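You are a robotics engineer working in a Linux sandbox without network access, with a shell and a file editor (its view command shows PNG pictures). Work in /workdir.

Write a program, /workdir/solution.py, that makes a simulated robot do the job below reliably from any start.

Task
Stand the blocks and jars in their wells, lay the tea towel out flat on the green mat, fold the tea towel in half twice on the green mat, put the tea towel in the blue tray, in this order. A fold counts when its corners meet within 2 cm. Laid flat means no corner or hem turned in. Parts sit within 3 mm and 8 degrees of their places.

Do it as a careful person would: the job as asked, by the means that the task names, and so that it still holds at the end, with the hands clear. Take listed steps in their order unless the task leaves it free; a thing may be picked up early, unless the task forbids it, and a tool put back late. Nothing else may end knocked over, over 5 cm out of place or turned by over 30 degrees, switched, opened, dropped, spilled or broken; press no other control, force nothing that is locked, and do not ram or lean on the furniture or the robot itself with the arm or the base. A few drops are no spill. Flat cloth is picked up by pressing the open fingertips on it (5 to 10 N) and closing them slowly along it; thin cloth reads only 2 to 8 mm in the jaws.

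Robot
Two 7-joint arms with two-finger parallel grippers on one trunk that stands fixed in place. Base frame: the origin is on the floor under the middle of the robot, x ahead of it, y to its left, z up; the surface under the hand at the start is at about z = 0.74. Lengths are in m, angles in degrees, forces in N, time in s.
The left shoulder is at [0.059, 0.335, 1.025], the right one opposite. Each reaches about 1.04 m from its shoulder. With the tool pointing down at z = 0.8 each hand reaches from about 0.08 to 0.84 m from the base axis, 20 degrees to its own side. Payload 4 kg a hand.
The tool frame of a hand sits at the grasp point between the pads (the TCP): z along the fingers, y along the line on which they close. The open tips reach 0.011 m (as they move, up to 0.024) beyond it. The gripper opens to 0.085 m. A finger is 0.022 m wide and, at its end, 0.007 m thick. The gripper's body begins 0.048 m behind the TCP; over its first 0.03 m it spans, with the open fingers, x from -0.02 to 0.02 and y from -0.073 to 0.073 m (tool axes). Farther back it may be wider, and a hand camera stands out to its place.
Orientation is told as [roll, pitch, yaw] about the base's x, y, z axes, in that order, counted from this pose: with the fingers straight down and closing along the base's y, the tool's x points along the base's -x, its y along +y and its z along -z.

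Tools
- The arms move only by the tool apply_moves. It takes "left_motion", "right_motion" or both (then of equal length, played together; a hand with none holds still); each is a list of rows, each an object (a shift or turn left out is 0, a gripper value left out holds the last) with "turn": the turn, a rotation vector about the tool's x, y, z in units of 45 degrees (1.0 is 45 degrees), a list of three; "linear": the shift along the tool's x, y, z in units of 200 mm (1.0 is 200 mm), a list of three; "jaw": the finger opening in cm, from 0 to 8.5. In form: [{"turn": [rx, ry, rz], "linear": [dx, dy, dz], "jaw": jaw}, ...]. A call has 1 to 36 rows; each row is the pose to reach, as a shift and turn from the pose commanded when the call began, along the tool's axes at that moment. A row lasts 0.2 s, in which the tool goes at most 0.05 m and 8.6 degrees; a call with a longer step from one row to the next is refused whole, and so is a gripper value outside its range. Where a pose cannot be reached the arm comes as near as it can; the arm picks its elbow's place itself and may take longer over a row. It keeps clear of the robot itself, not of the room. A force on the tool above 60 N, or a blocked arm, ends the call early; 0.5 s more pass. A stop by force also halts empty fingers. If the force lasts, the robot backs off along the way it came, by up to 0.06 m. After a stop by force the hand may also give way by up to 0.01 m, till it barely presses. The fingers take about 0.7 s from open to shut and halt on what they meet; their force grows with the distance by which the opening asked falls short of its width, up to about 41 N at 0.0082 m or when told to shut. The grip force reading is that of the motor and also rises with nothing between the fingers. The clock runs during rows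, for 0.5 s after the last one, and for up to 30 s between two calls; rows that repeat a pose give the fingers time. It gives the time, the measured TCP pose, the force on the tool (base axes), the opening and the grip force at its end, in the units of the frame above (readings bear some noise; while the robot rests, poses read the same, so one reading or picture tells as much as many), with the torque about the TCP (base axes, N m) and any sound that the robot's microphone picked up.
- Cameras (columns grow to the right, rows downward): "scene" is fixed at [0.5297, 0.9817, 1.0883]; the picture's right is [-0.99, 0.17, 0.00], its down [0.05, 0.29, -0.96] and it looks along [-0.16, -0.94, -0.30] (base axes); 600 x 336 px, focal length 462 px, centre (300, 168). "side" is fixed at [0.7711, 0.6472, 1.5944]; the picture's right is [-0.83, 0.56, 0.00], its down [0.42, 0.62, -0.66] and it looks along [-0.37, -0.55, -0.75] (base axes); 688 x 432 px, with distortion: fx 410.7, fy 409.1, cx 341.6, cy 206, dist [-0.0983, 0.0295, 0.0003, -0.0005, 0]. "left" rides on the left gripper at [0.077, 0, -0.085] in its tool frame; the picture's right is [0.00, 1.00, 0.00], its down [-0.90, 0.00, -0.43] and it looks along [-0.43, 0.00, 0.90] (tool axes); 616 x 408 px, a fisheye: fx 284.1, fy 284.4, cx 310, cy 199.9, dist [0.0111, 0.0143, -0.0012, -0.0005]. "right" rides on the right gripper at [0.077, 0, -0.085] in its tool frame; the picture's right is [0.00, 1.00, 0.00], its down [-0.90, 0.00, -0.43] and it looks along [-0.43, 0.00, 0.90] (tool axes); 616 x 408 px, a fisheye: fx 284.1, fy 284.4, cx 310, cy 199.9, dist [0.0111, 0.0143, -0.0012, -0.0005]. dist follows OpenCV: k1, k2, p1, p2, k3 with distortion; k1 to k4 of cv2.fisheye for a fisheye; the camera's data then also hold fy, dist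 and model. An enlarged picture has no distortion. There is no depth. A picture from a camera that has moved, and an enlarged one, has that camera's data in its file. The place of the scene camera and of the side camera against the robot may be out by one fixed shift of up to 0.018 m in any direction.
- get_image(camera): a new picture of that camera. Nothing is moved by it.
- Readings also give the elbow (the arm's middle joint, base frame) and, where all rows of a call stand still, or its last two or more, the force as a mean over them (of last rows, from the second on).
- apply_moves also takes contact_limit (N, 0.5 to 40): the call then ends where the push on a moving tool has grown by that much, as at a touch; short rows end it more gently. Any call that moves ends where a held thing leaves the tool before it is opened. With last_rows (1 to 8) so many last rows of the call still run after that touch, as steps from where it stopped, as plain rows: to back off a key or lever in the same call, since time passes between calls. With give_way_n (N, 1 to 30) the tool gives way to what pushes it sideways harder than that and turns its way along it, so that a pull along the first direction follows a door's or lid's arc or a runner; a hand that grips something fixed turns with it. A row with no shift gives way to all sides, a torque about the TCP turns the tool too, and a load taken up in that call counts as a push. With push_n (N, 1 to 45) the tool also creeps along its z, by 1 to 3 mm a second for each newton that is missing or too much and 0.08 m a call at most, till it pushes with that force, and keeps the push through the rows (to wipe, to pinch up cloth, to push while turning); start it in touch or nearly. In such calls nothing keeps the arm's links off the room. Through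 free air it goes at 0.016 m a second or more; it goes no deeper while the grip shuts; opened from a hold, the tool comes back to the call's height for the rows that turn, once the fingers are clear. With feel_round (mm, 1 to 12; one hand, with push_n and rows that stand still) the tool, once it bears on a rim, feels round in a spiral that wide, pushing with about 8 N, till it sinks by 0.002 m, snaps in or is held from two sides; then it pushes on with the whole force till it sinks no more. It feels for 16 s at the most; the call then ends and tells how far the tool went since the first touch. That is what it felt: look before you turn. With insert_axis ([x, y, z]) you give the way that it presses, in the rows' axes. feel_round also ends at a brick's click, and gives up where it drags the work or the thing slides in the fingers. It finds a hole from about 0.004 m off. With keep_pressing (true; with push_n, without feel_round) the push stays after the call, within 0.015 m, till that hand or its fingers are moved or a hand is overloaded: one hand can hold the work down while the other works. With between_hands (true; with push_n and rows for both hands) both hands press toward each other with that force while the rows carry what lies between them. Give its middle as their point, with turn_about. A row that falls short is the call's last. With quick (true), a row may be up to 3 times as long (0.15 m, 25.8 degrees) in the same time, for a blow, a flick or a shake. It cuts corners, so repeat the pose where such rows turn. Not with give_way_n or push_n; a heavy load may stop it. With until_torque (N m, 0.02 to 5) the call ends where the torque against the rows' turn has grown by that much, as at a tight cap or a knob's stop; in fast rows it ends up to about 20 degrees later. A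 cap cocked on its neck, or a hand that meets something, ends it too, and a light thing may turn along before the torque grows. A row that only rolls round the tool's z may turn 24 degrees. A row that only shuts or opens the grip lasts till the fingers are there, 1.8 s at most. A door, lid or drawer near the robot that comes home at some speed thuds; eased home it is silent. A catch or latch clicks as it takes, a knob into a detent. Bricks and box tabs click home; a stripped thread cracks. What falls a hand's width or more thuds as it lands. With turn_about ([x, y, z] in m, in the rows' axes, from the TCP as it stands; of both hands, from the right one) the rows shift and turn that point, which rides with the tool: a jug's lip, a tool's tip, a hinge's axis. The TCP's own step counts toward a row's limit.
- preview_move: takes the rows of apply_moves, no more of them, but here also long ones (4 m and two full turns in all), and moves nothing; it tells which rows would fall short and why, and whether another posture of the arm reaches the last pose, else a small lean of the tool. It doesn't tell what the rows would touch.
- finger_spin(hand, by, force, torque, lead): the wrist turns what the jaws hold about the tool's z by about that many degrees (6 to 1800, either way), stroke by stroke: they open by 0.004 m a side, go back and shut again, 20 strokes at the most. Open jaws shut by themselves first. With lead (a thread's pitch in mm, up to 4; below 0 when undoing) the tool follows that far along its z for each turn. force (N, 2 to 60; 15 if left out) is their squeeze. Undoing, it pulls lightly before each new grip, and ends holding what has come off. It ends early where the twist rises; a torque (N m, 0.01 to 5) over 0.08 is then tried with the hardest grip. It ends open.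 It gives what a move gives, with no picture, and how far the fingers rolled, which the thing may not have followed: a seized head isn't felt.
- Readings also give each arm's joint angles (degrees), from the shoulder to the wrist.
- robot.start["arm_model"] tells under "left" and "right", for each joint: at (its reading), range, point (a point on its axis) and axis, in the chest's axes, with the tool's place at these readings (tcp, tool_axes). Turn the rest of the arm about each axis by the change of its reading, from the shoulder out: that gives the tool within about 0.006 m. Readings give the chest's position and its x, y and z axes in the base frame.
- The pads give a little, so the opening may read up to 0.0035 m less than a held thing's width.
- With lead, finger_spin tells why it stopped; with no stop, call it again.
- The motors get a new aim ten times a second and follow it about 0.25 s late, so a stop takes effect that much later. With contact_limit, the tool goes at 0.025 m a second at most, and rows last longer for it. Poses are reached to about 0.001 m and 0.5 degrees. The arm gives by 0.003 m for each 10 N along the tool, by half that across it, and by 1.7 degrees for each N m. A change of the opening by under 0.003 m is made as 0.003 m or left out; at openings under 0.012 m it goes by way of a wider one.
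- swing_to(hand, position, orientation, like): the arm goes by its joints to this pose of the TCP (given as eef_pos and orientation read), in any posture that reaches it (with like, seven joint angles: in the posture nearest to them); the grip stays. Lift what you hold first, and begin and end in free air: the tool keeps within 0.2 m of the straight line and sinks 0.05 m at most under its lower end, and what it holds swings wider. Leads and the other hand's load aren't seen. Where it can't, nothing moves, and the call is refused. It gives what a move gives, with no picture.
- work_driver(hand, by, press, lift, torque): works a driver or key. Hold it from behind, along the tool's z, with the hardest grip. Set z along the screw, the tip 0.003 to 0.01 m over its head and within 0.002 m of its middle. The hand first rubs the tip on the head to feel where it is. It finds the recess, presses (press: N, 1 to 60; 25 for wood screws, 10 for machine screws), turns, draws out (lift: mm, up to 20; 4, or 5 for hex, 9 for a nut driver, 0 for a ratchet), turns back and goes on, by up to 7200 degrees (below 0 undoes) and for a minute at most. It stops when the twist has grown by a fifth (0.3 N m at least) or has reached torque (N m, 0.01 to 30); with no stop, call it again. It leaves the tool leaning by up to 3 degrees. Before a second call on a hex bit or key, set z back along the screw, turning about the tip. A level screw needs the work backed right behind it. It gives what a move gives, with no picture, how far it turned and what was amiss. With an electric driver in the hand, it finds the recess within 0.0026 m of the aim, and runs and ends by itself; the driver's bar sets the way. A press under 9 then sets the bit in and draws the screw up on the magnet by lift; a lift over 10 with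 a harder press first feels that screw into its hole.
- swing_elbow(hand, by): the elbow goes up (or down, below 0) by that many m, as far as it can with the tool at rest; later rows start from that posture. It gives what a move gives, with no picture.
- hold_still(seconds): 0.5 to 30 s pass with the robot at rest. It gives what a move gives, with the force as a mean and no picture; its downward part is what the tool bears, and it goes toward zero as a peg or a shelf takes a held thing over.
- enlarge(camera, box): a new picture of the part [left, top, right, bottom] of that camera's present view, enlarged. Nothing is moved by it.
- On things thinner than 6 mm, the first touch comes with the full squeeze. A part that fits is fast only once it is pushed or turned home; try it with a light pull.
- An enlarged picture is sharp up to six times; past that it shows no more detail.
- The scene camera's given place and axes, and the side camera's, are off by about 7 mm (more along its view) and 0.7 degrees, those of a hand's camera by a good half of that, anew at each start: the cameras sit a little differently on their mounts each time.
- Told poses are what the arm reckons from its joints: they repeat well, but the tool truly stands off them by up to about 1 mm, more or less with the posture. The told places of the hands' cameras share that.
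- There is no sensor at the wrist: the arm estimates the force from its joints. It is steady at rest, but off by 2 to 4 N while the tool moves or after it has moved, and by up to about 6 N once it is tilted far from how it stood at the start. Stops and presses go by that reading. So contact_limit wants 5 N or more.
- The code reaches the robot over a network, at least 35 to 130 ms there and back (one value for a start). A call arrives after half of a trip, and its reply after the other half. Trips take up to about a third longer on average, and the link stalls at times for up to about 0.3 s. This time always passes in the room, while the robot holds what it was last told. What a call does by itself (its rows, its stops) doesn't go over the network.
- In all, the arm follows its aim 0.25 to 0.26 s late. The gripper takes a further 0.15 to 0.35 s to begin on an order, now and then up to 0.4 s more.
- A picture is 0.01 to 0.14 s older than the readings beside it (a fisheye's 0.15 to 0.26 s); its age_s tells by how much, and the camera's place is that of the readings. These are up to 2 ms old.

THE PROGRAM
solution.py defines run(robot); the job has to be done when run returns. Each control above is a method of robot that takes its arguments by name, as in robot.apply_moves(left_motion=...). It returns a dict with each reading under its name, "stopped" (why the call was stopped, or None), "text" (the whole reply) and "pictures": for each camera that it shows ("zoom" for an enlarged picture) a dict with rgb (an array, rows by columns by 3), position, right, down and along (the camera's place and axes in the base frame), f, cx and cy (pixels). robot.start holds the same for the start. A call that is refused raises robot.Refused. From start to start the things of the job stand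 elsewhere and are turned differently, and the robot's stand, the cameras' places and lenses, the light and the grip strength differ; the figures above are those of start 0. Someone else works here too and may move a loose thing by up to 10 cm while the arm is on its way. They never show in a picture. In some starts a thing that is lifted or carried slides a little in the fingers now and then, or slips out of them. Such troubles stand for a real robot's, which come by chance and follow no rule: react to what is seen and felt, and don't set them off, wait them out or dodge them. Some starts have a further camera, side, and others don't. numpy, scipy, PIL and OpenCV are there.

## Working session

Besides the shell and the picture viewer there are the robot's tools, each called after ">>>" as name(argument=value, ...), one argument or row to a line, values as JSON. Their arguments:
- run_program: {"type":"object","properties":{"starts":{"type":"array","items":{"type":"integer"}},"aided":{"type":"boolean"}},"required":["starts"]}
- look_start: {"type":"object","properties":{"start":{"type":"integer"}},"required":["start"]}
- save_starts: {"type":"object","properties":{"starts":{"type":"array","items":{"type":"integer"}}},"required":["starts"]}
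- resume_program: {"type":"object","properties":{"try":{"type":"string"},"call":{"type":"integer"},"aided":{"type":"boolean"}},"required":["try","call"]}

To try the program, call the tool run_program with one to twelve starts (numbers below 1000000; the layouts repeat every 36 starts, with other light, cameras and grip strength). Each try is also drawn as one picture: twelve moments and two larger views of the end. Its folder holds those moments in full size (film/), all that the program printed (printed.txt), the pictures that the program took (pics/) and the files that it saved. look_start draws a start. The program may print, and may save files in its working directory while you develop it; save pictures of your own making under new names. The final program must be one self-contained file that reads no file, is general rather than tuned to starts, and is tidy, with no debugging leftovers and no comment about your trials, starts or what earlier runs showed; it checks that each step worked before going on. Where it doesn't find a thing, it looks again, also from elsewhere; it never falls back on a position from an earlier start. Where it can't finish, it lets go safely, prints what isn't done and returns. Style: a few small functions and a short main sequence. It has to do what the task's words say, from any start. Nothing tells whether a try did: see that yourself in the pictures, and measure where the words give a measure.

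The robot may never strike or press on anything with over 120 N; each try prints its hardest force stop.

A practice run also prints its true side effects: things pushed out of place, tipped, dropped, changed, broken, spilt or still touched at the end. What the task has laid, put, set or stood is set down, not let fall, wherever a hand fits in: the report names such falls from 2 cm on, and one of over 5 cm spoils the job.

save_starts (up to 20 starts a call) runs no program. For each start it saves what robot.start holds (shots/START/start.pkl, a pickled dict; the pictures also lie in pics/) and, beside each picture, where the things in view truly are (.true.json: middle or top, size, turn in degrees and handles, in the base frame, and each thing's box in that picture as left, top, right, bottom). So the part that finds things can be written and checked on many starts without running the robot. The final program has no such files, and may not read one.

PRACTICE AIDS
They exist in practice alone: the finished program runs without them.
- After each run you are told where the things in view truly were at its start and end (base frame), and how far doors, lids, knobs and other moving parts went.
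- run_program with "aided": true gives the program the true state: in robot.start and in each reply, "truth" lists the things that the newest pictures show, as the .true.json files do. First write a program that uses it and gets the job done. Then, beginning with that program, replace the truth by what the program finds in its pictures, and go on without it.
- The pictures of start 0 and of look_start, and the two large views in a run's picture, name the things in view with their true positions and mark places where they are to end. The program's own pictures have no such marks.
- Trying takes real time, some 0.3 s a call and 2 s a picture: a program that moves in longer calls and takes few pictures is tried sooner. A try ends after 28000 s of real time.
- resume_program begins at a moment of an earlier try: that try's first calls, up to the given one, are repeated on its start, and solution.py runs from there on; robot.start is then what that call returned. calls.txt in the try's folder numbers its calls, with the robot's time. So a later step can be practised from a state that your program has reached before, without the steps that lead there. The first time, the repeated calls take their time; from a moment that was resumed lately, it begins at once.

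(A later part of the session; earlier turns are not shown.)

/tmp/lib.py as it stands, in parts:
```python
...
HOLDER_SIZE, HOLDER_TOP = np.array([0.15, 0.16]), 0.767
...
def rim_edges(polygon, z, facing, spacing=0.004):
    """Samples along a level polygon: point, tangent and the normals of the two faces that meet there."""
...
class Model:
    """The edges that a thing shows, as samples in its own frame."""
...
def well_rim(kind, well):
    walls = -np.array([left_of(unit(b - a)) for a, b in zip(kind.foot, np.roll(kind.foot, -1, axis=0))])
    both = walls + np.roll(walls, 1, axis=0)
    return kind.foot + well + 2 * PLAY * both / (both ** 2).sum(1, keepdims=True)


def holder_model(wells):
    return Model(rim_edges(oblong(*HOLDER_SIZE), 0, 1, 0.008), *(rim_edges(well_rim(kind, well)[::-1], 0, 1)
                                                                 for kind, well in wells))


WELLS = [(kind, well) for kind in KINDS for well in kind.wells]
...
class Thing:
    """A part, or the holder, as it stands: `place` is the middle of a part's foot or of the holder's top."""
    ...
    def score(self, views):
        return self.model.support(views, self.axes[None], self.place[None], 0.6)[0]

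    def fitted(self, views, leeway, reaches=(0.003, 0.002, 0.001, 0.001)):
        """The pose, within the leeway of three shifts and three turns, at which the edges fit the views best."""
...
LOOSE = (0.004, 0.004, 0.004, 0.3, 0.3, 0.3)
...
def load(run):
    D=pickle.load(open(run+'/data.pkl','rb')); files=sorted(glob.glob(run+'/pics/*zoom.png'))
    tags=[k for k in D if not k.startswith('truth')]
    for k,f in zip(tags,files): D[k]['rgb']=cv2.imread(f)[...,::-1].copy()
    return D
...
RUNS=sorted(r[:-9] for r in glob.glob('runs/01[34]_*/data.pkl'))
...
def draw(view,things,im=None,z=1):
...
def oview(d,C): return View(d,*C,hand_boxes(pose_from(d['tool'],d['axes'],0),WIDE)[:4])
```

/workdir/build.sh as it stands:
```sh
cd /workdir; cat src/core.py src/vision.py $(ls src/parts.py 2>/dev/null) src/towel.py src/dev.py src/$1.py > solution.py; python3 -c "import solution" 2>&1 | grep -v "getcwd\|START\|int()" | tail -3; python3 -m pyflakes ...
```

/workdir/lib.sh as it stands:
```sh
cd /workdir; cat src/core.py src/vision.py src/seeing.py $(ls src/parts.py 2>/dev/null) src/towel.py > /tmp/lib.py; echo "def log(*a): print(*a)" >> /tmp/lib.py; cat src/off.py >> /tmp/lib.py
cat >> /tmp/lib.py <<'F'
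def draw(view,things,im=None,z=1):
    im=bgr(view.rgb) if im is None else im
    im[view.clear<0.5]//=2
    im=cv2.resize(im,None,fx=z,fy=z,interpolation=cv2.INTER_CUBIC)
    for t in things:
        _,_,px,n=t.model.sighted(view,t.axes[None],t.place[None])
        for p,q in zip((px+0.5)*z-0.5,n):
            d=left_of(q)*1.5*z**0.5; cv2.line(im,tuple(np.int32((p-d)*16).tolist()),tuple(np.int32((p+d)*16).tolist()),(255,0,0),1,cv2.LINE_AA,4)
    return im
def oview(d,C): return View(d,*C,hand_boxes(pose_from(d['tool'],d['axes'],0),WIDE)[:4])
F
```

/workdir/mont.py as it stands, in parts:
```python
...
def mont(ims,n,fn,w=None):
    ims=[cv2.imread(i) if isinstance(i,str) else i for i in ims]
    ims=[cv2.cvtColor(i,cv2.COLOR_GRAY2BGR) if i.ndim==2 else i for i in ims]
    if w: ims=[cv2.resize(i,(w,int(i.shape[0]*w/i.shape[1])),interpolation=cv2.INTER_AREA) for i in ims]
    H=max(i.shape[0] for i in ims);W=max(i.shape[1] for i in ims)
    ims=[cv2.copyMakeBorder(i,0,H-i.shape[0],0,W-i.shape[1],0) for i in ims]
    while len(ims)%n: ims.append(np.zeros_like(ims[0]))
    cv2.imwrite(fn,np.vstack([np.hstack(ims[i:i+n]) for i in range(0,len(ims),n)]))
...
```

```bash
cd /workdir; cat src/towel.py
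```

```text
# ---------------------------------------------------------------- seeing the towel

TOWEL_LONG, TOWEL_SHORT = 0.46, 0.32
STRIPE_INSET = 0.019


@dataclass
class Tip:
    """A point of the towel's outline. At a true corner `hem` runs along the striped hem and `side` down the other."""
    place: np.ndarray
    hem: np.ndarray
    side: np.ndarray
    likeness: float

    @property
    def is_corner(self):
        return self.likeness > 0.75


class Towel:
    """The towel as seen from above."""

    def __init__(self, view, mat):
        self.top = top = TopView(view, mat.place(0.08), (0.64, 0.80))
        rgb = cv2.GaussianBlur(top.rgb, (0, 0), 0.8)
        red, blue = tints(rgb)
        local = mat.local(top.xy)
        on_table = (local[..., 0] > -MAT_SIZE[0] / 2 - 0.02) & (local[..., 1] < MAT_SIZE[1] / 2 + 0.005)
        self.orange = (red > 0.75) & (blue < -0.1) & on_table
        pale = (red > 0.22) & (blue > 0) & (rgb[..., 1] > 10) & on_table
        tray = opened((blue > 0.27) & (red < 0.2) & (rgb[..., 2] > 40) & on_table & (local[..., 1] < -0.1), 7)
        self.tray_edge = local[tray, 1].max(initial=-1.0)
        self.mask = ndimage.binary_fill_holes(largest(opened(~opened(~(pale | self.orange), 5), 5)))
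        self.area = self.mask.sum() * 1e-6
        if self.area < 0.008:
            raise Trouble("the towel is not in view")
        self.orange &= self.mask
        self.dark = self.mask & (rgb[..., 1] < 0.5 * np.median(rgb[self.mask, 1]))
        self.rim = top.place(outline(self.mask))
        self.middle = top.xy[self.mask].mean(0)
        self.tips = list(self.find_tips())
        self.corners = [tip for tip in self.tips if tip.is_corner]

    def find_tips(self):
        run = np.concatenate([[0], np.cumsum(np.linalg.norm(np.diff(self.rim, axis=0), axis=1))])
        rim = np.column_stack([np.interp(np.arange(0, run[-1], 0.001), run, self.rim[:, k]) for k in (0, 1)])
        rim = ndimage.gaussian_filter1d(rim, 1.0, axis=0, mode="wrap")
        on, back = (np.roll(rim, -steps, axis=0) - rim for steps in (22, -22))
        angle = np.degrees(np.arctan2(on[:, 1] * back[:, 0] - on[:, 0] * back[:, 1], (on * back).sum(1))) % 360
        for i in np.flatnonzero((angle == ndimage.minimum_filter1d(angle, 35, mode="wrap")) & (angle < 125)):
            sides = [unit(rim[(i + 30 * way) % len(rim)] - rim[(i + 6 * way) % len(rim)]) for way in (1, -1)]
            options = [Tip(rim[i], hem, side, self.corner_likeness(rim[i], hem, side))
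                       for hem, side in (sides, sides[::-1])]
            yield max(options, key=lambda tip: tip.likeness)

    def corner_likeness(self, place, hem, side):
        """Near 1 for a right angle with the stripe in its place along `hem`, more if the corner's pumpkin shows."""
        def orange(along, inward):
            return self.top.read(self.orange, place + along[:, None, None] * hem + inward[:, None] * side)
        along = np.linspace(0.005, 0.035, 11)
        stripe = orange(along, STRIPE_INSET + np.linspace(-0.004, 0.004, 9)).max(1).mean()
        stray = orange(along, np.array([0.006, 0.033])).mean()
        pumpkin = orange(np.linspace(0.05, 0.075, 6), np.linspace(0.06, 0.085, 6)).mean()
        return stripe - stray - 2 * max(abs(hem @ side) - 0.25, 0) + 0.3 * min(pumpkin, 0.5)

    def motifs(self):
        """The middles of the printed pumpkins and bats."""
        labels, _ = ndimage.label(ndimage.binary_fill_holes(self.orange | self.dark))
        spots = [self.top.xy[box][labels[box] == i + 1] for i, box in enumerate(ndimage.find_objects(labels))]
        return np.array([spot.mean(0) for spot in spots if len(spot) > 120 and np.ptp(spot, axis=0).max() < 0.05
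                         and np.linalg.eigvalsh(np.cov(spot.T))[0] > 0.0026 ** 2])

    def frame(self):
        """The middle of the smallest rectangle round the towel and the direction of its side nearest to y."""
        middle, _, angle = cv2.minAreaRect(np.float32(self.rim * 1000))
        return np.array(middle) / 1000, direction(wrap(angle, 90) + 90)

    def edge(self, start, way):
        """Where the cloth ends, going from a point on it."""
        line = start + np.arange(0, 0.5, 0.0005)[:, None] * way
        return line[np.argmax(self.top.read(self.mask, line) < 0.5)]

    def long_hems(self):
        """Pairs of tips that look like the two ends of a striped hem, the most convincing first."""
        found = []
        for corner in self.corners:
            for tip in self.tips:
                chord = tip.place - corner.place
                if not 0.33 < np.linalg.norm(chord) < TOWEL_LONG + 0.035 or unit(chord) @ corner.hem < 0.88:
                    continue
                inward = left_of(unit(chord)) * np.sign(left_of(chord) @ corner.side)
                band = np.linspace(corner.place, tip.place, 40)[:, None] + np.linspace(-0.02, 0.05, 36)[:, None] * inward
                stripe = self.top.read(self.orange, band).max(1).mean()
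                if not (tip.is_corner and tip.hem @ unit(chord) < -0.8 and tip.side @ inward > 0):
                    tip = Tip(tip.place, -unit(chord), inward, 0.0)
                found.append((stripe + 0.5 * tip.is_corner + 3 * min(np.linalg.norm(chord), 0.45), corner, tip))
        return [pair for _, *pair in sorted(found, key=lambda entry: -entry[0])]

    def ear(self, held, outward):
        """The corner at the other end of the long hem from a held one, on the towel laid double along its diagonal."""
        tips = [tip for tip in self.tips if 0.3 < np.linalg.norm(held - tip.place) < 0.48
                and (tip.place - held) @ outward > 0.12]
        if not tips:
            raise Trouble("the towel's next corner does not show")
        tip = max(tips, key=lambda tip: tip.likeness + 2 * tip.hem @ unit(held - tip.place))
        hem = unit(held - tip.place)
        return tip if tip.likeness > 0.5 and tip.hem @ hem > 0.8 else Tip(
            tip.place, hem, left_of(hem) * np.sign(left_of(hem) @ -outward), 0.0)

    def true_hems(self):
        return [(a, b) for a, b in self.long_hems() if b.is_corner and a.place[1] > b.place[1]]

    def is_open(self):
        """All four corners and the whole print show, and no hem is turned in."""
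        hems = self.true_hems()
        if len(hems) != 2 or len(self.corners) != 4 or len(self.motifs()) != 15:
            return False
        width = min(np.linalg.norm(a.place - b.place) for a, b in zip(*hems))
        length = min(np.linalg.norm(a.place - b.place) for a, b in hems)
        return self.area > 0.94 * TOWEL_LONG * TOWEL_SHORT and width > TOWEL_SHORT - 0.025 and length > 0.40


# ---------------------------------------------------------------- handling the towel

TOUCH_Z = 0.762
PINCH = 0.05


@dataclass
class Pinch:
    """Fingers set down `width` apart about `middle`; while they close along `way` the hand shifts by `shift`."""
    middle: np.ndarray
    way: np.ndarray
    yaw: float = -180.0
    shift: float = 0.0
    width: float = PINCH
    hem: np.ndarray = None


def corner_pinch(tip):
    if VAR['across']:
        return Pinch(tip.place + (PINCH / 2 + 0.006) * tip.side + 0.013 * tip.hem, tip.side, hem=tip.hem)
    return Pinch(tip.place + (PINCH / 2 + 0.006) * tip.hem + 0.011 * tip.side, tip.hem, shift=PINCH / 2, hem=tip.hem)


def tip_pinch(place, inward):
    return Pinch(place + (PINCH / 2 + 0.006) * inward, inward, hem=inward)


class TowelWork:
    def __init__(self, arms, eyes, mat):
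        self.arms, self.eyes, self.mat = arms, eyes, mat
        self.bed = mat
        self.square = {}

    def look(self, hand, ahead=0.0, left=0.0):
        view = self.eyes[hand].look(at(self.mat.place(ahead, left), TABLE_Z), self.mat.turn - 180, 0.40, 38, 11)
        towel = Towel(view, self.mat)
        dbg_towel(self, towel)
        return towel

    def survey(self):
        """Looks at the towel, and keeps the place where it is to lie clear of the tray."""
        park(self.arms, "right")
        towel = self.look("left")
        shift = np.clip(towel.tray_edge + 0.015 + TOWEL_LONG / 2, self.mat.local(self.bed.middle)[1], 0.042)
        self.bed = Mat(self.mat.place(0, shift), self.mat.turn)
        return towel

    def touch_down(self, pinches):
        """Sets the fingertips on the cloth."""
        poses = {}
        for hand, pinch in pinches.items():
            yaw = easy_yaw(hand, pinch.middle, heading(pinch.way) + 90, near=pinch.yaw)
            if pinch.hem is not None:
                self.square[hand] = yaw - wrap(heading(pinch.hem) - heading(-SIDE[hand] * self.mat.left))
            pose = Pose(at(pinch.middle, TOUCH_Z + 0.004 * (pinch.width < 0.04)), yaw, jaw=pinch.width)
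            pose = reachable(hand, pose, left_of(pinch.way))
            poses[hand] = pose.moved(-0.02 * at(pose.axes[:2, 2], 0) + 0.0001 * np.linalg.norm(pose.lean) * UP)
        for hand in sorted(poses, key=lambda hand: hand != "left"):
            self.arms.travel(hand, reachable(hand, poses[hand].moved(0.06 * UP)))
        self.arms.go({hand: pose.moved(0.01 * UP) for hand, pose in poses.items()})
        self.arms.move(poses, step=0.005)

    def work_fingers(self, pinches, shares, push):
        """Closes or spreads the fingertips along the cloth; a share is the opening as a part of the pinch's width."""
        paths = {}
        for hand, pinch in pinches.items():
            here = self.arms.pose(hand)
            paths[hand] = [here.moved(at(pinch.way, 0) * pinch.shift * (shares[0] - share), jaw=pinch.width * share)
                           for share in shares]
        self.arms.play(paths, push_n=push)

    def pinch(self, pinches):
        self.touch_down(pinches)
        self.work_fingers(pinches, (1, 1, 0.66, 0.33, 0, 0), 7)
        if max(self.arms.width(hand) for hand in pinches) > 0.01:
            self.arms.rest()
        self.check_hold(pinches)

    def check_hold(self, hands):
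        for hand in hands:
            if self.arms.width(hand) < 0.0009:
                raise Trouble(f"the {hand} hand has no cloth")

    def rise(self, height, hands=HANDS):
        self.arms.go({hand: reachable(hand, self.arms.pose(hand).moved(height * UP)) for hand in hands}, step=0.035)

    def release(self, hands=HANDS):
        self.arms.set_jaws({hand: 0.035 for hand in hands})
        self.rise(0.06, hands)

    def carry(self, middles, line, span=None, step=0.03):
        """Takes both hands through the middle points, on `line` (from right to left); `span` also squares them up."""
        poses = {hand: self.arms.pose(hand) for hand in HANDS}
        between = poses["left"].pos - poses["right"].pos
        half = at(line, 0) * (span or np.linalg.norm(between)) / 2
        yaws = self.square if span else {hand: pose.yaw + wrap(heading(line) - heading(between))
                                         for hand, pose in poses.items()}
        self.arms.go({hand: [reachable(hand, Pose(middle + SIDE[hand] * half, yaws[hand])) for middle in middles]
                      for hand in HANDS}, step=step)
        self.check_hold(HANDS)

    def stretch(self, line, most):
        """Moves the hands apart till the cloth between them is just taut."""
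        def apart(by):
            return {hand: self.arms.pose(hand).moved(at(line, 0) * SIDE[hand] * by / 2) for hand in HANDS}

        self.arms.move(apart(most), step=0.004, contact_limit=5)
        log('taut', float(np.linalg.norm(self.arms.pose('left').pos-self.arms.pose('right').pos)), self.arms.force('left'), self.arms.force('right'))
        self.arms.move(apart(-0.01))

    def drape(self, end, way, line, hang, travel, span=None):
        """Lets what hangs from both hands trail onto the table, the hands going along `way` to `end`."""
        start, top = end - way * travel, TABLE_Z + hang + 0.025
        here = (self.arms.pose("left").pos + self.arms.pose("right").pos) / 2
        self.carry(np.linspace(at((here[:2] + 2 * start) / 3, top + 0.03), at(start, top), 3), line, span)
        if span:
            self.stretch(line, 0.12)
        else:
            self.arms.rest()
        dbg_truth(self, 'hang')
        slope = np.linspace(at(start + way * 0.03, top - 0.03), at(end - way * 0.03, TOUCH_Z + 0.028), 6)
        self.carry([*slope, at(end, TOUCH_Z + 0.009)], line, step=0.02)

    def hand_for(self, tip):
        """The hand that can hold a tip with its hem running toward the other hand."""
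        return "left" if tip.hem @ self.mat.left < 0 else "right"

    def trail(self, hand):
        """Hangs the towel from one hand and trails it onto the mat; the other hand takes the tail."""
        side, ahead = SIDE[hand], np.clip(0.47 - self.mat.middle[0], -0.07, 0.05)

        def stations(*places):
            return {hand: [reachable(hand, Pose(at(self.bed.place(ahead, side * left), z), self.square[hand]))
                           for left, z in places]}

        self.rise(0.1, [hand])
        self.arms.go(stations((-0.12, 1.05), (-0.12, 1.17), (-0.12, 1.29)), step=0.035)
        self.arms.rest(1.0)
        dbg_truth(self, 'one')
        self.arms.go(stations((-0.07, 1.24), (0.06, 1.14), (0.20, 1.04)), step=0.022)
        self.check_hold([hand])
        towel = self.look(OTHER[hand], ahead, -side * 0.08)
        tail = towel.rim[np.argmin(side * towel.rim @ self.mat.left)]
        tips = [tip for tip in towel.corners if np.linalg.norm(tip.place - tail) < 0.03]
        if tips and tips[0].hem @ self.mat.left * side > 0.3:
            self.pinch({OTHER[hand]: corner_pinch(tips[0])})
        else:
            nearby = towel.mask & (np.linalg.norm(towel.top.xy - tail, axis=2) < 0.06)
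            self.pinch({OTHER[hand]: tip_pinch(tail, unit(towel.top.xy[nearby].mean(0) - tail))})
        self.rise(0.12, [OTHER[hand]])

    def pull_out(self, towel):
        """Gets from a heap to the flat towel: by way of the diagonal to a long hem, and by that onto the mat."""
        def body_side(tip):
            return np.sign(left_of(tip.hem) @ tip.side) * SIDE[self.hand_for(tip)]

        tip = max(towel.tips, key=lambda tip: tip.likeness + 0.15 * body_side(tip))
        hand = self.hand_for(tip)
        park(self.arms, OTHER[hand])
        self.pinch({hand: corner_pinch(tip) if tip.is_corner else tip_pinch(tip.place, unit(tip.hem + tip.side))})
        self.trail(hand)
        way = self.mat.ahead * body_side(tip)
        near_end = max(-0.16, 0.34 - self.mat.middle[0])
        end = self.bed.place(near_end + 0.36 if body_side(tip) > 0 else -0.14)
        self.drape(end, way, self.mat.left, 0.25, 0.36, 0.36)
        if not tip.is_corner:
            return self.release()
        self.release([OTHER[hand]])
        held = self.arms.pose(hand).pos[:2]
        ear = self.look(OTHER[hand], self.mat.local(end - 0.16 * way)[0], -SIDE[hand] * 0.05).ear(held, -way)
        self.pinch({OTHER[hand]: corner_pinch(ear)})
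        self.lay_out(-way)

    def lay_out(self, way):
        """Lays the towel on the mat by the long hem that the hands hold, that hem leading along `way`."""
        self.rise(0.08)
        inset = 0.036 if VAR['across'] else 0.011
        middle = self.bed.place(np.clip(0.46 - self.mat.middle[0], -0.015, 0.02))
        end = middle + way * (TOWEL_SHORT / 2 - inset)
        room = 0.86 - end[0] if way @ self.mat.ahead < 0 else self.mat.local(end)[0] + 0.2
        if room < 0.37:
            end, room = end + way * (0.37 - room), 0.37
        self.drape(end, way, self.mat.left, 0.285, min(room, 0.44), 0.38 if VAR['across'] else 0.29)
        if VAR['across']:
            self.arms.go({hand: replace(reachable(hand, replace(self.arms.pose(hand), lean=np.zeros(2)), self.mat.left)) for hand in HANDS})
        outward = {hand: at(way if VAR['across'] else SIDE[hand] * self.mat.left, 0) for hand in HANDS}
        here = {hand: replace(self.arms.pose(hand), jaw=None) for hand in HANDS}
        self.arms.play({hand: [here[hand]] * 2 + [replace(here[hand], jaw=PINCH * share) for share in (0.5, 1, 1)]
                        + [here[hand].moved(outward[hand] * shift) for shift in np.linspace(0.006, 0.03, 5)]
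                        for hand in HANDS}, push_n=4)
        self.rise(0.06)
        self.last_way = way

    def lay_by_hem(self, ends):
        ends = dict(zip(HANDS, sorted(ends, key=lambda tip: -tip.place @ self.mat.left)))
        between = ends["left"].place - ends["right"].place
        self.pinch({hand: corner_pinch(tip) for hand, tip in ends.items()})
        self.lay_out(self.mat.ahead * np.sign(left_of(between) @ (ends["left"].side + ends["right"].side)))

    def smooth(self, ends):
        """Strokes a hem outward at both ends, which draws its ripples out."""
        ends = dict(zip(HANDS, sorted(ends, key=lambda tip: -tip.place @ self.mat.left)))
        strokes = {hand: Pinch(tip.place + 0.04 * tip.hem + 0.013 * tip.side, tip.hem, shift=0.045, width=0.0)
                   for hand, tip in ends.items()}
        self.touch_down(strokes)
        self.work_fingers(strokes, (0, 0, *np.linspace(0.125, 1, 8)), 4)
        self.rise(0.06)

    def flatten(self):
        self.last_way = self.mat.ahead
        for _ in range(5):
            towel = self.survey()
            if towel.is_open():
                break
            hems = towel.true_hems() or towel.long_hems()[:1]
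            if hems and towel.area > 0.06:
                self.lay_by_hem(min(hems, key=lambda hem: (hem[0].place + hem[1].place) @ self.last_way))
            else:
                self.pull_out(towel)
        else:
            raise Trouble("the towel does not lie flat")
        for hem in towel.true_hems():
            if np.linalg.norm(hem[0].place - hem[1].place) < TOWEL_LONG - 0.01:
                self.smooth(hem)
        return self.survey()

    def fold_across(self, towel):
        """Pinches both long hems at their middles, lifts the towel so that it hangs double and lays it down."""
        middle, lengthwise = towel.frame()
        motifs = towel.motifs()
        column = motifs[np.argsort(np.abs((motifs - middle) @ lengthwise))[:3]]
        near, centre, far = column[np.argsort(column @ self.mat.ahead)]
        pinches = {}
        for hand, motif in (("left", far), ("right", near)):
            outward = unit(motif - centre)
            pinches[hand] = Pinch(towel.edge(motif, outward) - 0.015 * outward, left_of(unit(far - near)))
        log('fold1 aims',pinches['left'].middle,pinches['right'].middle)
        self.pinch(pinches)
        self.rise(0.25)
        way = self.mat.left * (1 if self.mat.middle[1] < 0.1 else -1)
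        halfway = self.bed.place(-0.005, np.clip(0.05 - self.bed.middle[1], -0.01, 0.04))
        self.drape(halfway + 0.15 * way, way, self.mat.ahead, 0.215, 0.30)
        self.release()

    def fold_again(self, towel):
        middle, line = towel.frame()
        across = left_of(line)
        pinches = {}
        for hand, outward, yaw in (("left", line, -90), ("right", -line, -270)):
            spot = towel.edge(middle, outward) - 0.018 * outward
            pinches[hand] = Pinch((towel.edge(spot, across) + towel.edge(spot, -across)) / 2, across, yaw, width=0.055)
        log('fold2 aims',pinches['left'].middle,pinches['right'].middle,towel.motifs())
        self.pinch(pinches)
        self.rise(0.17)
        end = self.mat.place(-0.11, np.clip(-self.mat.middle[1], -0.05, 0.05))
        self.drape(end, -self.mat.ahead, self.mat.left, 0.145, 0.23)
        self.release()

    def find_tray(self):
        park(self.arms, "right")
        spot = self.mat.place(-0.05, -0.33)
        for _ in range(4):
            top = TopView(self.eyes["left"].look(at(spot, 0.77), -90, 0.36, 38, 25), spot, (0.7, 0.7), 0.77)
            red, blue = tints(cv2.GaussianBlur(top.rgb, (0, 0), 1.0))
            patch = largest(opened((blue > 0.27) & (red < 0.25) & (top.rgb[..., 2] > 50), 5))
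            if patch.sum() < 3000:
                spot = spot - 0.12 * self.mat.left
                continue
            middle, size, angle = cv2.minAreaRect(np.float32(top.place(outline(patch)) * 1000))
            spot = np.array(middle) / 1000
            log('TRAY',spot,size,angle)
            if min(size) > 195 and max(size) > 260:
                return spot, direction(wrap(angle + 90 * (size[1] > size[0]) - 90, 180) + 90)
        raise Trouble("the blue tray was not found")

    def into_tray(self):
        tray, line = self.find_tray()
        towel = self.survey()
        middle, along = towel.frame()
        inward = -left_of(along)
        pinches = {}
        for hand, outward, yaw in (("left", along, -90), ("right", -along, -270)):
            spot = towel.edge(towel.edge(middle, outward) - 0.02 * outward, -inward)
            pinches[hand] = Pinch(spot + VAR['inset'] * inward, inward, yaw, width=0.05)
        self.pinch(pinches)
        dbg_truth(self,'tray pinch')
        self.rise(0.17)
        way = left_of(line)
        self.drape(tray + 0.055 * way, way, line, 0.15, 0.20)
        dbg_truth(self,'tray laid')
        self.work_fingers(pinches, (0, 0.33, 0.66, 1), 4)
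        self.rise(0.08)
        park(self.arms, "right")
        self.eyes["left"].look(at(tray, TABLE_Z), -90, 0.33, 30, 25)
        dbg_truth(self,'end')
```

```bash
cd /workdir; cat src/dev.py src/e4.py src/e5.py src/off.py; cat /tmp/a.py; cat rows.py mont.py tl.sh
```

```text
# ======== dev only
import time, pickle, os, sys
def log(*a):
    with open('log.txt','a') as f: print(*[np.round(x,4).tolist() if isinstance(x,np.ndarray) else (round(x,4) if isinstance(x,float) else x) for x in a], file=f)
class Spy:
    def __init__(s, robot): s._r=robot; s.start=robot.start; s.Refused=robot.Refused; s.n=0
    def __getattr__(s, name):
        def f(**kw):
            t=time.time(); s.n+=1
            try: out=getattr(s._r,name)(**kw)
            except s.Refused as e:
                log('#',s.n,name,'REFUSED',e); raise
            extra=[l[:150] for l in out['text'].split('\n') if 'short' in l or 'sound' in l or 'felt' in l]
            hs=[h for h in HANDS if h+'_motion' in kw or kw.get('hand')==h]
            st=' | '.join('%s %s %s F%s w%.4f g%.0f e%s'%(h[0],out[h+'_eef_pos'],out[h+'_orientation'],out[h+'_ft_force'],out[h+'_width'],out[h+'_grip_force'],np.round(out[h+'_elbow'],2).tolist()) for h in hs).replace(', ',' ')
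            log('#',s.n,name if name!='apply_moves' else 'mv','%.0fs'%(time.time()-t),out.get('time_s') or '',st,(out.get('stopped') or '')[:70],extra or '')
            s.last=out
            return out
        return f
def start_arms(robot):
    a=Arms(Spy(robot))
    if 'left_eef_pos' not in robot.start or robot.start['time_s']>0:
        a.rest()
        for h,s in (('left',-1),('right',1)):
            az=heading(a.pose(h).pos[:2]-SHOULDER[h][:2]); a.yaw[h]=az-180+s*(-1)*0+ (a.reading[h+'_joint angles'][6]*s)
    return a
def truth_towel(a, cam='side'):
    o=a.robot.get_image(camera=cam)
    t=[t for t in o['truth'] if t['name']=='tea towel'][0]
    log('TOWEL',t['own_corners'],t['lies_open'],t['top_z']); return np.array(t['own_corners'])
def dbg_truth(w, tag=''):
    if 'truth' not in w.arms.robot.start: return
    o=w.arms.robot.get_image(camera='side' if 'side' in w.arms.robot.start['pictures'] else 'scene')
    for t in o.get('truth',[]):
        if t['name']=='tea towel': log('TOWEL',tag,str((np.array(t['own_corners'])*1000).round().astype(int).tolist()).replace(', ',' '),t['lies_open'],t['top_z'])
def draw_towel(t):
    im=np.clip(t.top.rgb,0,255).astype(np.uint8)[...,::-1].copy(); px=lambda p: tuple(((p-t.top.corner)*1000).round().astype(int).tolist())
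    cv2.polylines(im,[((t.rim-t.top.corner)*1000).round().astype(np.int32)],True,(255,0,255),1)
    for k in t.tips:
        cv2.circle(im,px(k.place),6,(0,0,255) if k.is_corner else (255,0,0),2); cv2.line(im,px(k.place),px(k.place+0.03*k.hem),(0,255,255),1)
    for a,b in t.long_hems()[:1]: cv2.line(im,px(a.place),px(b.place),(255,255,0),1)
    return im.transpose(1,0,2)[::-1,::-1][20:-10,50:-80].copy()
def dbg_towel(w,t):
    n=w.arms.robot.n; cv2.imwrite('t%03d.jpg'%n,draw_towel(t))
    log('SEE',n,'area %.2f'%(t.area/TOWEL_LONG/TOWEL_SHORT),'tips',[round(float(k.likeness),2) for k in t.tips],'motifs',len(t.motifs()),'open',t.is_open())
    for x in w.arms.robot.last.get('truth',[]):
        if x['name']=='tea towel':
            c=np.array(x['own_corners'])*1000; d=lambda i,j:int(np.linalg.norm(c[i]-c[j]))
            log('TOWEL',str(c.round().astype(int).tolist()).replace(', ',' '),x['lies_open'],x['top_z'],'| 01',d(0,1),'23',d(2,3),'12',d(1,2),'30',d(3,0))
START=int(os.getcwd().split('start')[-1]); VAR={'inset':0.029 if START%2 else 0.017}
def run(robot):
    arms=start_arms(robot); eyes,mat=set_up_eyes(arms)
    w=TowelWork(arms,eyes,mat)
    try:
        t=w.flatten(); log('== FLAT'); w.fold_across(t); t=w.survey(); log('== FOLD1'); w.fold_again(t); w.survey(); log('== FOLD2'); w.into_tray()
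    except Exception as e:
        import traceback; log(traceback.format_exc()[-500:])
START=int(os.getcwd().split('start')[-1]); VAR={'inset':0.029, 'across':START%2}
def run(robot):
    arms=start_arms(robot); eyes,mat=set_up_eyes(arms)
    w=TowelWork(arms,eyes,mat); w.last_way=mat.ahead
    for k in range(5):
        try:
            towel=w.survey()
            if k==4: break
            hems = towel.true_hems() or towel.long_hems()[:1]
            if hems and towel.area > 0.06:
                log('== hem'); w.lay_by_hem(min(hems, key=lambda hem: (hem[0].place + hem[1].place) @ w.last_way))
            else:
                log('== pull'); w.pull_out(towel)
        except Trouble as e:
            import traceback; log('TROUBLE',e,[f.name for f in traceback.extract_tb(e.__traceback__)][1:])
            try: w.release()
            except Trouble: pass
# offline helpers
import pickle,glob,json,sys,time,cv2,numpy as np
from mont import mont
np.set_printoptions(precision=4,suppress=True,linewidth=200)
def load(run):
    D=pickle.load(open(run+'/data.pkl','rb')); files=sorted(glob.glob(run+'/pics/*zoom.png'))
    tags=[k for k in D if not k.startswith('truth')]
    for k,f in zip(tags,files): D[k]['rgb']=cv2.imread(f)[...,::-1].copy()
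    return D
def pic(f):
    d=json.load(open(f[:-4]+'.json')); d={k:np.array(v) if isinstance(v,list) else v for k,v in d.items()}; d['rgb']=cv2.imread(f)[...,::-1].copy(); return d
RUNS=sorted(r[:-9] for r in glob.glob('runs/01[34]_*/data.pkl'))
def bgr(x): return np.clip(x,0,255).astype(np.uint8)[...,::-1].copy()
def show(top): return bgr(top.rgb).transpose(1,0,2)[::-1,::-1].copy()   # x up, y left
def spx(top,xy):
    p=(np.asarray(xy)[:2]-top.corner)*1000; return (int(round(top.rgb.shape[0]-1-p[1])),int(round(top.rgb.shape[1]-1-p[0])))
def balanced(p,mount=np.zeros(6)):
    v=View(p); return View(p,mount,MAT_COLOUR/np.median(v.rgb[green_patch(v)],0))
import sys; sys.path[:0]=['/workdir','/tmp']
from lib import *
ims=[]
for r in RUNS[:4]:
    D=load(r); C=pickle.load(open(r+'/cal.pkl','rb'))
    T=D['truth']; h=[t for t in T if 'holder' in t['name']]; 
    m=[t for t in T if 'green' in t['name']][0]['top']
    holder=Thing(holder_model(WELLS),np.eye(3),np.array([m[0]+0.095,m[1]+0.375,HOLDER_TOP]))
    V=[oview(D[k],C['L']) for k in ('B0','B1','B2','B3')]
    t=time.time(); hs,bs=seeds(V,holder.point([-0.16,0,0])[:2],(0.24,0.36)); print(r,time.time()-t,np.round([s for _,s in hs],2),np.round([s for _,s in bs],2))
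    t=time.time(); P=parts_in(V,holder,holder.point([-0.16,0,0])[:2],(0.24,0.36),KINDS+(JAR,)); print(time.time()-t)
    for p in P:
        c=p.point(UP*0.02); q=min([t for t in T if 'centre' in t],key=lambda t:np.linalg.norm(t['centre']-c))
        print('  ',p.kind.name,q['name'],((c-q['centre'])*1000).round(1),round(p.tilt),q['tilt'],round(wrap(heading(p.axes[:,0])-q['yaw'],p.kind.period),1),round(p.score(V),2))
    ims+=[draw(V[k],P+[holder]) for k in (1,2)]
mont(ims[:6],3,'v/m.png')
import sys,glob,cv2,numpy as np
from mont import mont
run=sys.argv[1]; n=int(sys.argv[2]); w=int(sys.argv[3]); starts=sys.argv[4:]
ims=[]
for s in starts:
    fs=sorted(glob.glob(f'runs/{run}_start{s}/t*.jpg'))
    fs=fs[1:1+n] if len(fs)>n else fs
    row=[cv2.imread(f) for f in fs]
    for i,f in zip(row,fs): cv2.putText(i,f'{s}:{f[-7:-4]}',(5,40),0,1.3,(0,255,255),3)
    ims+=row+[np.zeros_like(row[0])]*(n-len(row))
mont(ims,n,'v/m.png',w)
import sys, cv2, numpy as np
def mont(ims,n,fn,w=None):
    ims=[cv2.imread(i) if isinstance(i,str) else i for i in ims]
    ims=[cv2.cvtColor(i,cv2.COLOR_GRAY2BGR) if i.ndim==2 else i for i in ims]
    if w: ims=[cv2.resize(i,(w,int(i.shape[0]*w/i.shape[1])),interpolation=cv2.INTER_AREA) for i in ims]
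    H=max(i.shape[0] for i in ims);W=max(i.shape[1] for i in ims)
    ims=[cv2.copyMakeBorder(i,0,H-i.shape[0],0,W-i.shape[1],0) for i in ims]
    while len(ims)%n: ims.append(np.zeros_like(ims[0]))
    cv2.imwrite(fn,np.vstack([np.hstack(ims[i:i+n]) for i in range(0,len(ims),n)]))
if __name__=='__main__':
    mont(sys.argv[4:],int(sys.argv[2]),sys.argv[1],int(sys.argv[3]))
#!/bin/bash
# towel logs of run number $1
cd /workdir; date
for R in runs/$1_*; do echo "--- $R"; grep -v "^#" $R/log.txt | grep -v "${2:-ZZZ}" | cut -c1-200; grep "short\|REFUSED\|force" $R/log.txt | sed 's/F\[[^]]*\]//g' | cut -c1-330; done
```

View /workdir/v/m.png

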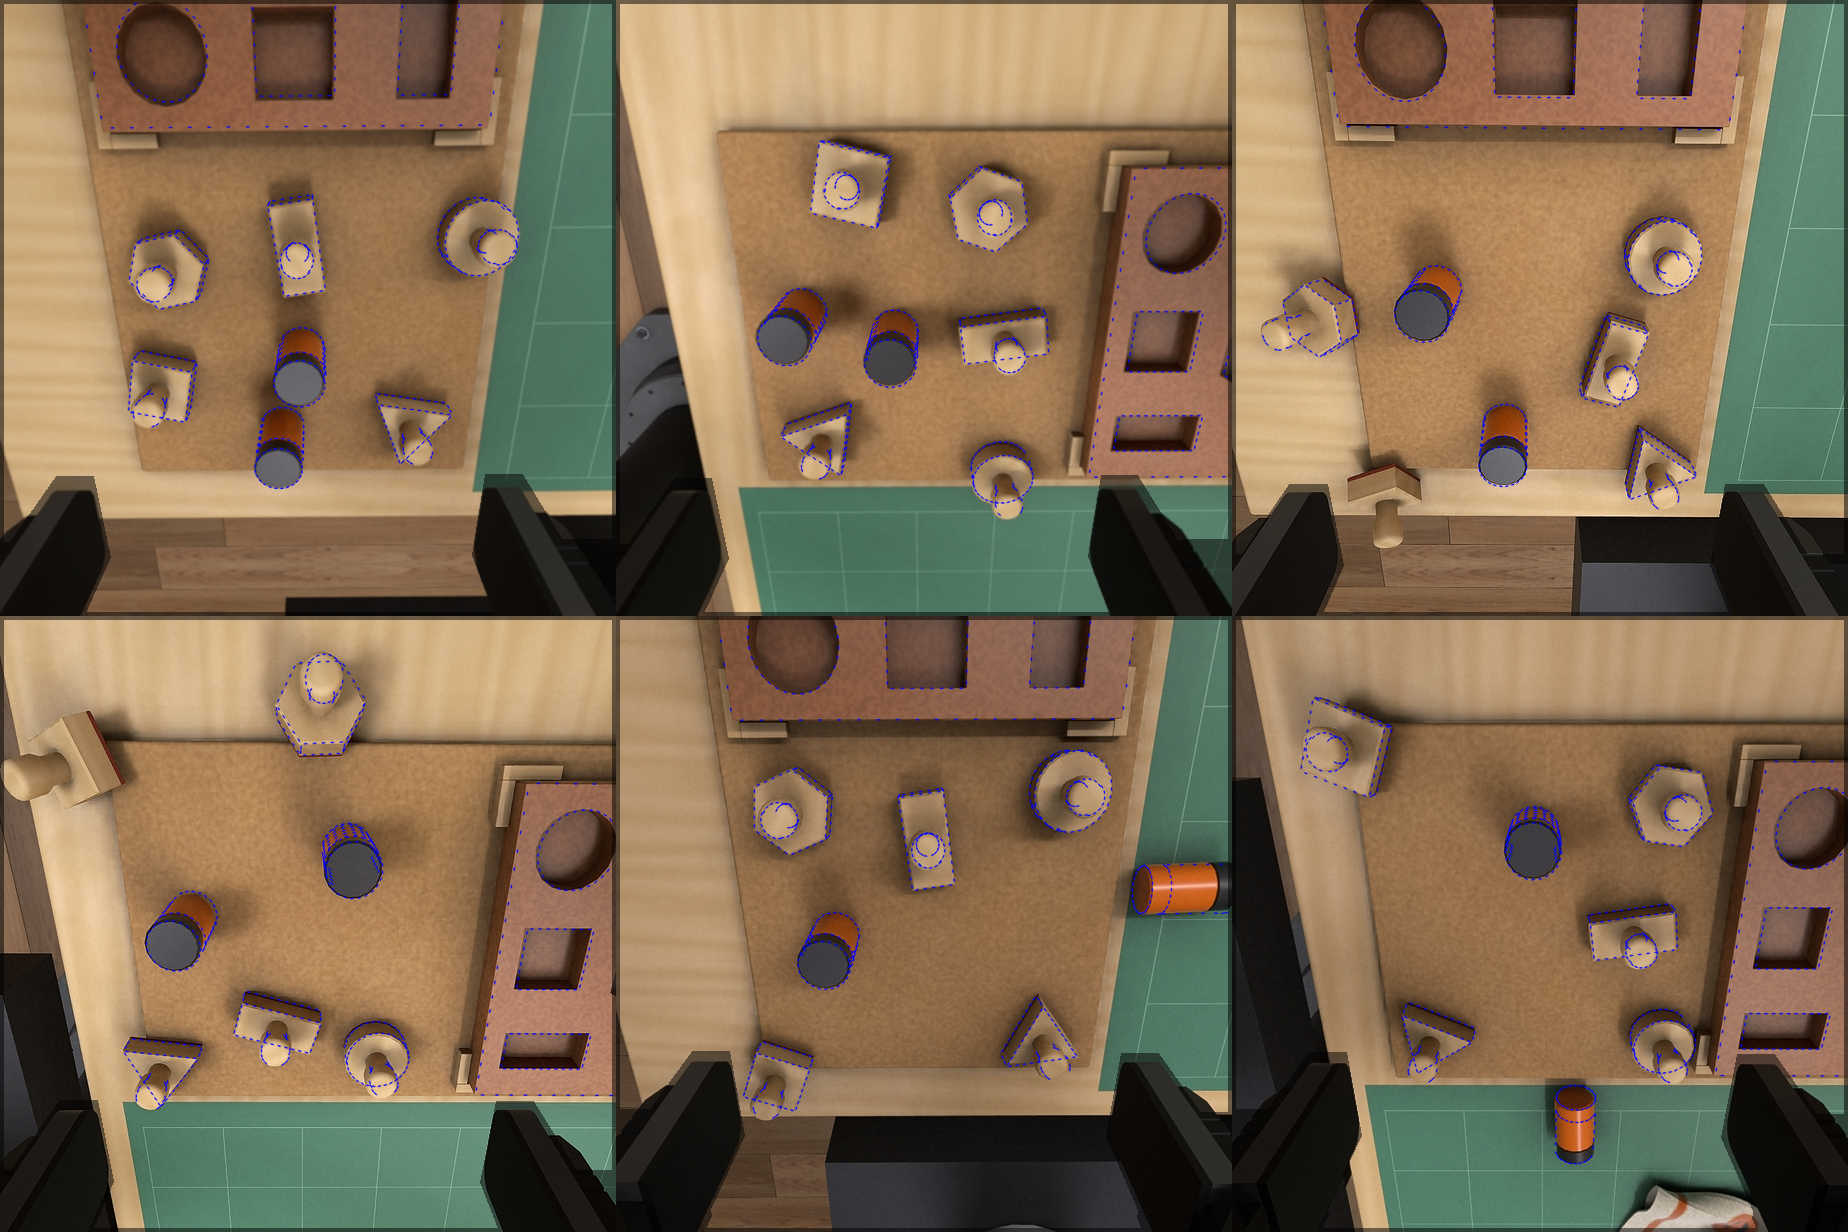

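```bash
cd /workdir; sed -i 's#src/vision.py \$(ls#src/vision.py src/seeing.py $(ls#' build.sh; python3 -c "
import json
d=json.load(open('shots/4/pics/000_side.true.json')) if __import__('os').path.exists('shots/4/pics/000_side.true.json') else None
import glob
f=glob.glob('shots/4/**/*.true.json',recursive=True); print(f)
for t in json.load(open(f[0])): print({k:v for k,v in t.items() if k!='box'})
"
cat > /tmp/a.py <<'F'
import sys; sys.path[:0]=['/workdir','/tmp']
from lib import *
ims=[]
for r in RUNS[:3]:
    D=load(r); C=pickle.load(open(r+'/cal.pkl','rb'))
    T=D['truth']; m=[t for t in T if 'green' in t['name']][0]['top']
    holder=Thing(holder_model(WELLS),np.eye(3),np.array([m[0]+0.095,m[1]+0.375,HOLDER_TOP]))
    V=[oview(D[k],C['L']) for k in ('H0','H2','B0','B1','B2','B3')]
    h=holder.fitted(V[:2],LOOSE); print(r,(h.place-holder.place)*1000,h.tilt,h.score(V[:2]))
    for k,w in WELLS[:7]:
        sc=[]
        for d in np.arange(0.003,0.018,0.001):
            f=Thing(Model(rim_edges(well_rim(k,w)[::-1],-d,0)),h.axes,h.place); sc.append(f.score(V[:2]))
        print(k.name,np.round(sc,2))
    ims+=[draw(v,[h]) for v in V[:2]]
mont(ims[:2],2,'v/m.png')
F
bash lib.sh; python3 /tmp/a.py
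```

```text
['shots/4/pics/000_side.true.json', 'shots/4/pics/000_scene.true.json', 'shots/4/pics/000_right.true.json', 'shots/4/pics/000_left.true.json']
runs/013_start0 [-0.6992  0.202   0.7212] 0.12218149644439204 0.7045391225753326
oblong block [0.25 0.21 0.2  0.21 0.25 0.28 0.33 0.41 0.43 0.36 0.28 0.24 0.18 0.1  0.03]
square block [0.25 0.12 0.08 0.07 0.07 0.11 0.21 0.33 0.38 0.32 0.25 0.18 0.13 0.08 0.07]
round block [0.32 0.28 0.25 0.2  0.17 0.15 0.18 0.28 0.37 0.37 0.35 0.35 0.34 0.35 0.35]
six-sided block [0.39 0.33 0.3  0.27 0.25 0.29 0.37 0.46 0.47 0.41 0.34 0.29 0.28 0.27 0.25]
three-sided block [0.35 0.34 0.35 0.37 0.41 0.4  0.39 0.42 0.43 0.36 0.25 0.17 0.13 0.08 0.04]
ink jar [0.33 0.25 0.21 0.17 0.15 0.14 0.18 0.25 0.31 0.29 0.24 0.19 0.18 0.2  0.24]
ink jar [0.28 0.22 0.19 0.2  0.22 0.2  0.21 0.29 0.34 0.34 0.32 0.32 0.33 0.34 0.36]
runs/013_start1 [-0.1    -0.8178 -1.1321] 0.3724517722290506 0.5735095175564316
oblong block [0.23 0.17 0.13 0.09 0.09 0.14 0.22 0.37 0.49 0.43 0.34 0.29 0.24 0.19 0.15]
square block [0.18 0.11 0.1  0.09 0.06 0.05 0.09 0.18 0.35 0.41 0.33 0.21 0.13 0.11 0.11]
round block [0.28 0.28 0.27 0.2  0.16 0.17 0.17 0.18 0.26 0.31 0.26 0.25 0.26 0.25 0.26]
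six-sided block [0.3  0.25 0.22 0.2  0.17 0.13 0.16 0.27 0.39 0.41 0.33 0.27 0.25 0.25 0.25]
three-sided block [0.32 0.3  0.25 0.21 0.23 0.28 0.32 0.42 0.51 0.49 0.4  0.35 0.29 0.2  0.13]
ink jar [0.22 0.2  0.16 0.12 0.1  0.12 0.14 0.21 0.31 0.33 0.27 0.22 0.19 0.18 0.21]
ink jar [0.18 0.16 0.14 0.13 0.1  0.1  0.15 0.24 0.32 0.34 0.33 0.32 0.32 0.32 0.32]
runs/013_start4 [ 0.1126 -0.2695 -0.5559] 0.16305457606408252 0.6804875446432064
oblong block [0.26 0.21 0.16 0.12 0.16 0.21 0.27 0.4  0.47 0.42 0.34 0.3  0.27 0.24 0.21]
square block [0.15 0.1  0.08 0.08 0.08 0.11 0.19 0.31 0.41 0.39 0.3  0.21 0.17 0.14 0.11]
round block [0.28 0.24 0.23 0.2  0.18 0.2  0.22 0.29 0.39 0.39 0.31 0.25 0.23 0.22 0.24]
six-sided block [0.35 0.31 0.27 0.22 0.19 0.18 0.24 0.35 0.42 0.39 0.3  0.24 0.24 0.25 0.26]
three-sided block [0.39 0.38 0.38 0.41 0.46 0.47 0.48 0.53 0.54 0.48 0.38 0.3  0.25 0.21 0.17]
ink jar [0.22 0.2  0.16 0.14 0.13 0.13 0.17 0.26 0.36 0.33 0.24 0.19 0.2  0.23 0.27]
ink jar [0.23 0.15 0.16 0.18 0.17 0.13 0.16 0.28 0.35 0.34 0.33 0.32 0.32 0.31 0.31]Traceback (most recent call last):
  File "<string>", line 6, in <module>
    for t in json.load(open(f[0])): print({k:v for k,v in t.items() if k!='box'})
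                                                          ^^^^^^^
AttributeError: 'str' object has no attribute 'items'
```

```bash
cd /workdir; python3 -c "
import json
d=json.load(open('shots/4/pics/000_side.true.json'))
for k,v in d.items():
    if isinstance(v,list):
        for t in v: print({k:x for k,x in t.items() if k!='box'} if isinstance(t,dict) else t)
    else: print(k,v)
" | cut -c1-330
```

```text
time_s 0.0
{'name': 'round printing block', 'centre': [0.394, 0.331, 0.769], 'size': [0.034, 0.034, 0.04], 'yaw': -90.0, 'tilt': 0, 'foot_top_z': [0.749, 0.789]}
{'name': 'square printing block', 'centre': [0.242, 0.48, 0.769], 'size': [0.03, 0.03, 0.04], 'yaw': -112.0, 'tilt': 0, 'foot_top_z': [0.749, 0.789]}
{'name': 'oblong printing block', 'centre': [0.373, 0.395, 0.769], 'size': [0.02, 0.042, 0.04], 'yaw': -82.0, 'tilt': 0, 'foot_top_z': [0.749, 0.789]}
{'name': 'three-sided printing block', 'centre': [0.273, 0.334, 0.769], 'size': [0.04, 0.034, 0.04], 'yaw': -85.0, 'tilt': 0, 'foot_top_z': [0.749, 0.789]}
{'name': 'six-sided printing block', 'centre': [0.386, 0.456, 0.769], 'size': [0.037, 0.032, 0.04], 'yaw': -8.0, 'tilt': 0, 'foot_top_z': [0.749, 0.789]}
{'name': 'ink jar', 'centre': [0.348, 0.268, 0.752], 'size': [0.024, 0.024, 0.042], 'yaw': -177.0, 'tilt': 90, 'foot_top_z': [0.735, 0.768]}
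{'name': 'ink jar', 'centre': [0.324, 0.442, 0.77], 'size': [0.024, 0.024, 0.042], 'yaw': 127.0, 'tilt': 0, 'foot_top_z': [0.749, 0.791]}
{'name': 'tea towel', 'centre': [0.469, 0.083, 0.76], 'corners': [[0.405, 0.215, 0.75], [0.421, -0.029, 0.746], [0.543, -0.016, 0.748], [0.517, 0.173, 0.756]], 'top_z': 0.808, 'own_corners': [[0.474, -0.05, 0.741], [0.528, 0.093, 0.742], [0.4, 0.171, 0.741], [0.475, 0.005, 0.781]], 'lies_open': 0.23}
{'name': 'green mat', 'top': [0.403, 0.02, 0.74], 'size': [0.54, 0.37], 'yaw': -90.0}
{'name': 'linen tray', 'top': [0.345, -0.342, 0.744], 'size': [0.274, 0.209], 'yaw': -94.0}
{'name': 'printing block holder', 'centre': [0.498, 0.395, 0.758], 'size': [0.16, 0.15, 0.018], 'yaw': -90.0, 'tilt': 0, 'foot_top_z': [0.749, 0.767]}
{'name': 'printing set board', 'centre': [0.413, 0.395, 0.748], 'size': [0.19, 0.345, 0.016], 'yaw': -90.0, 'tilt': 0, 'foot_top_z': [0.74, 0.756]}
```

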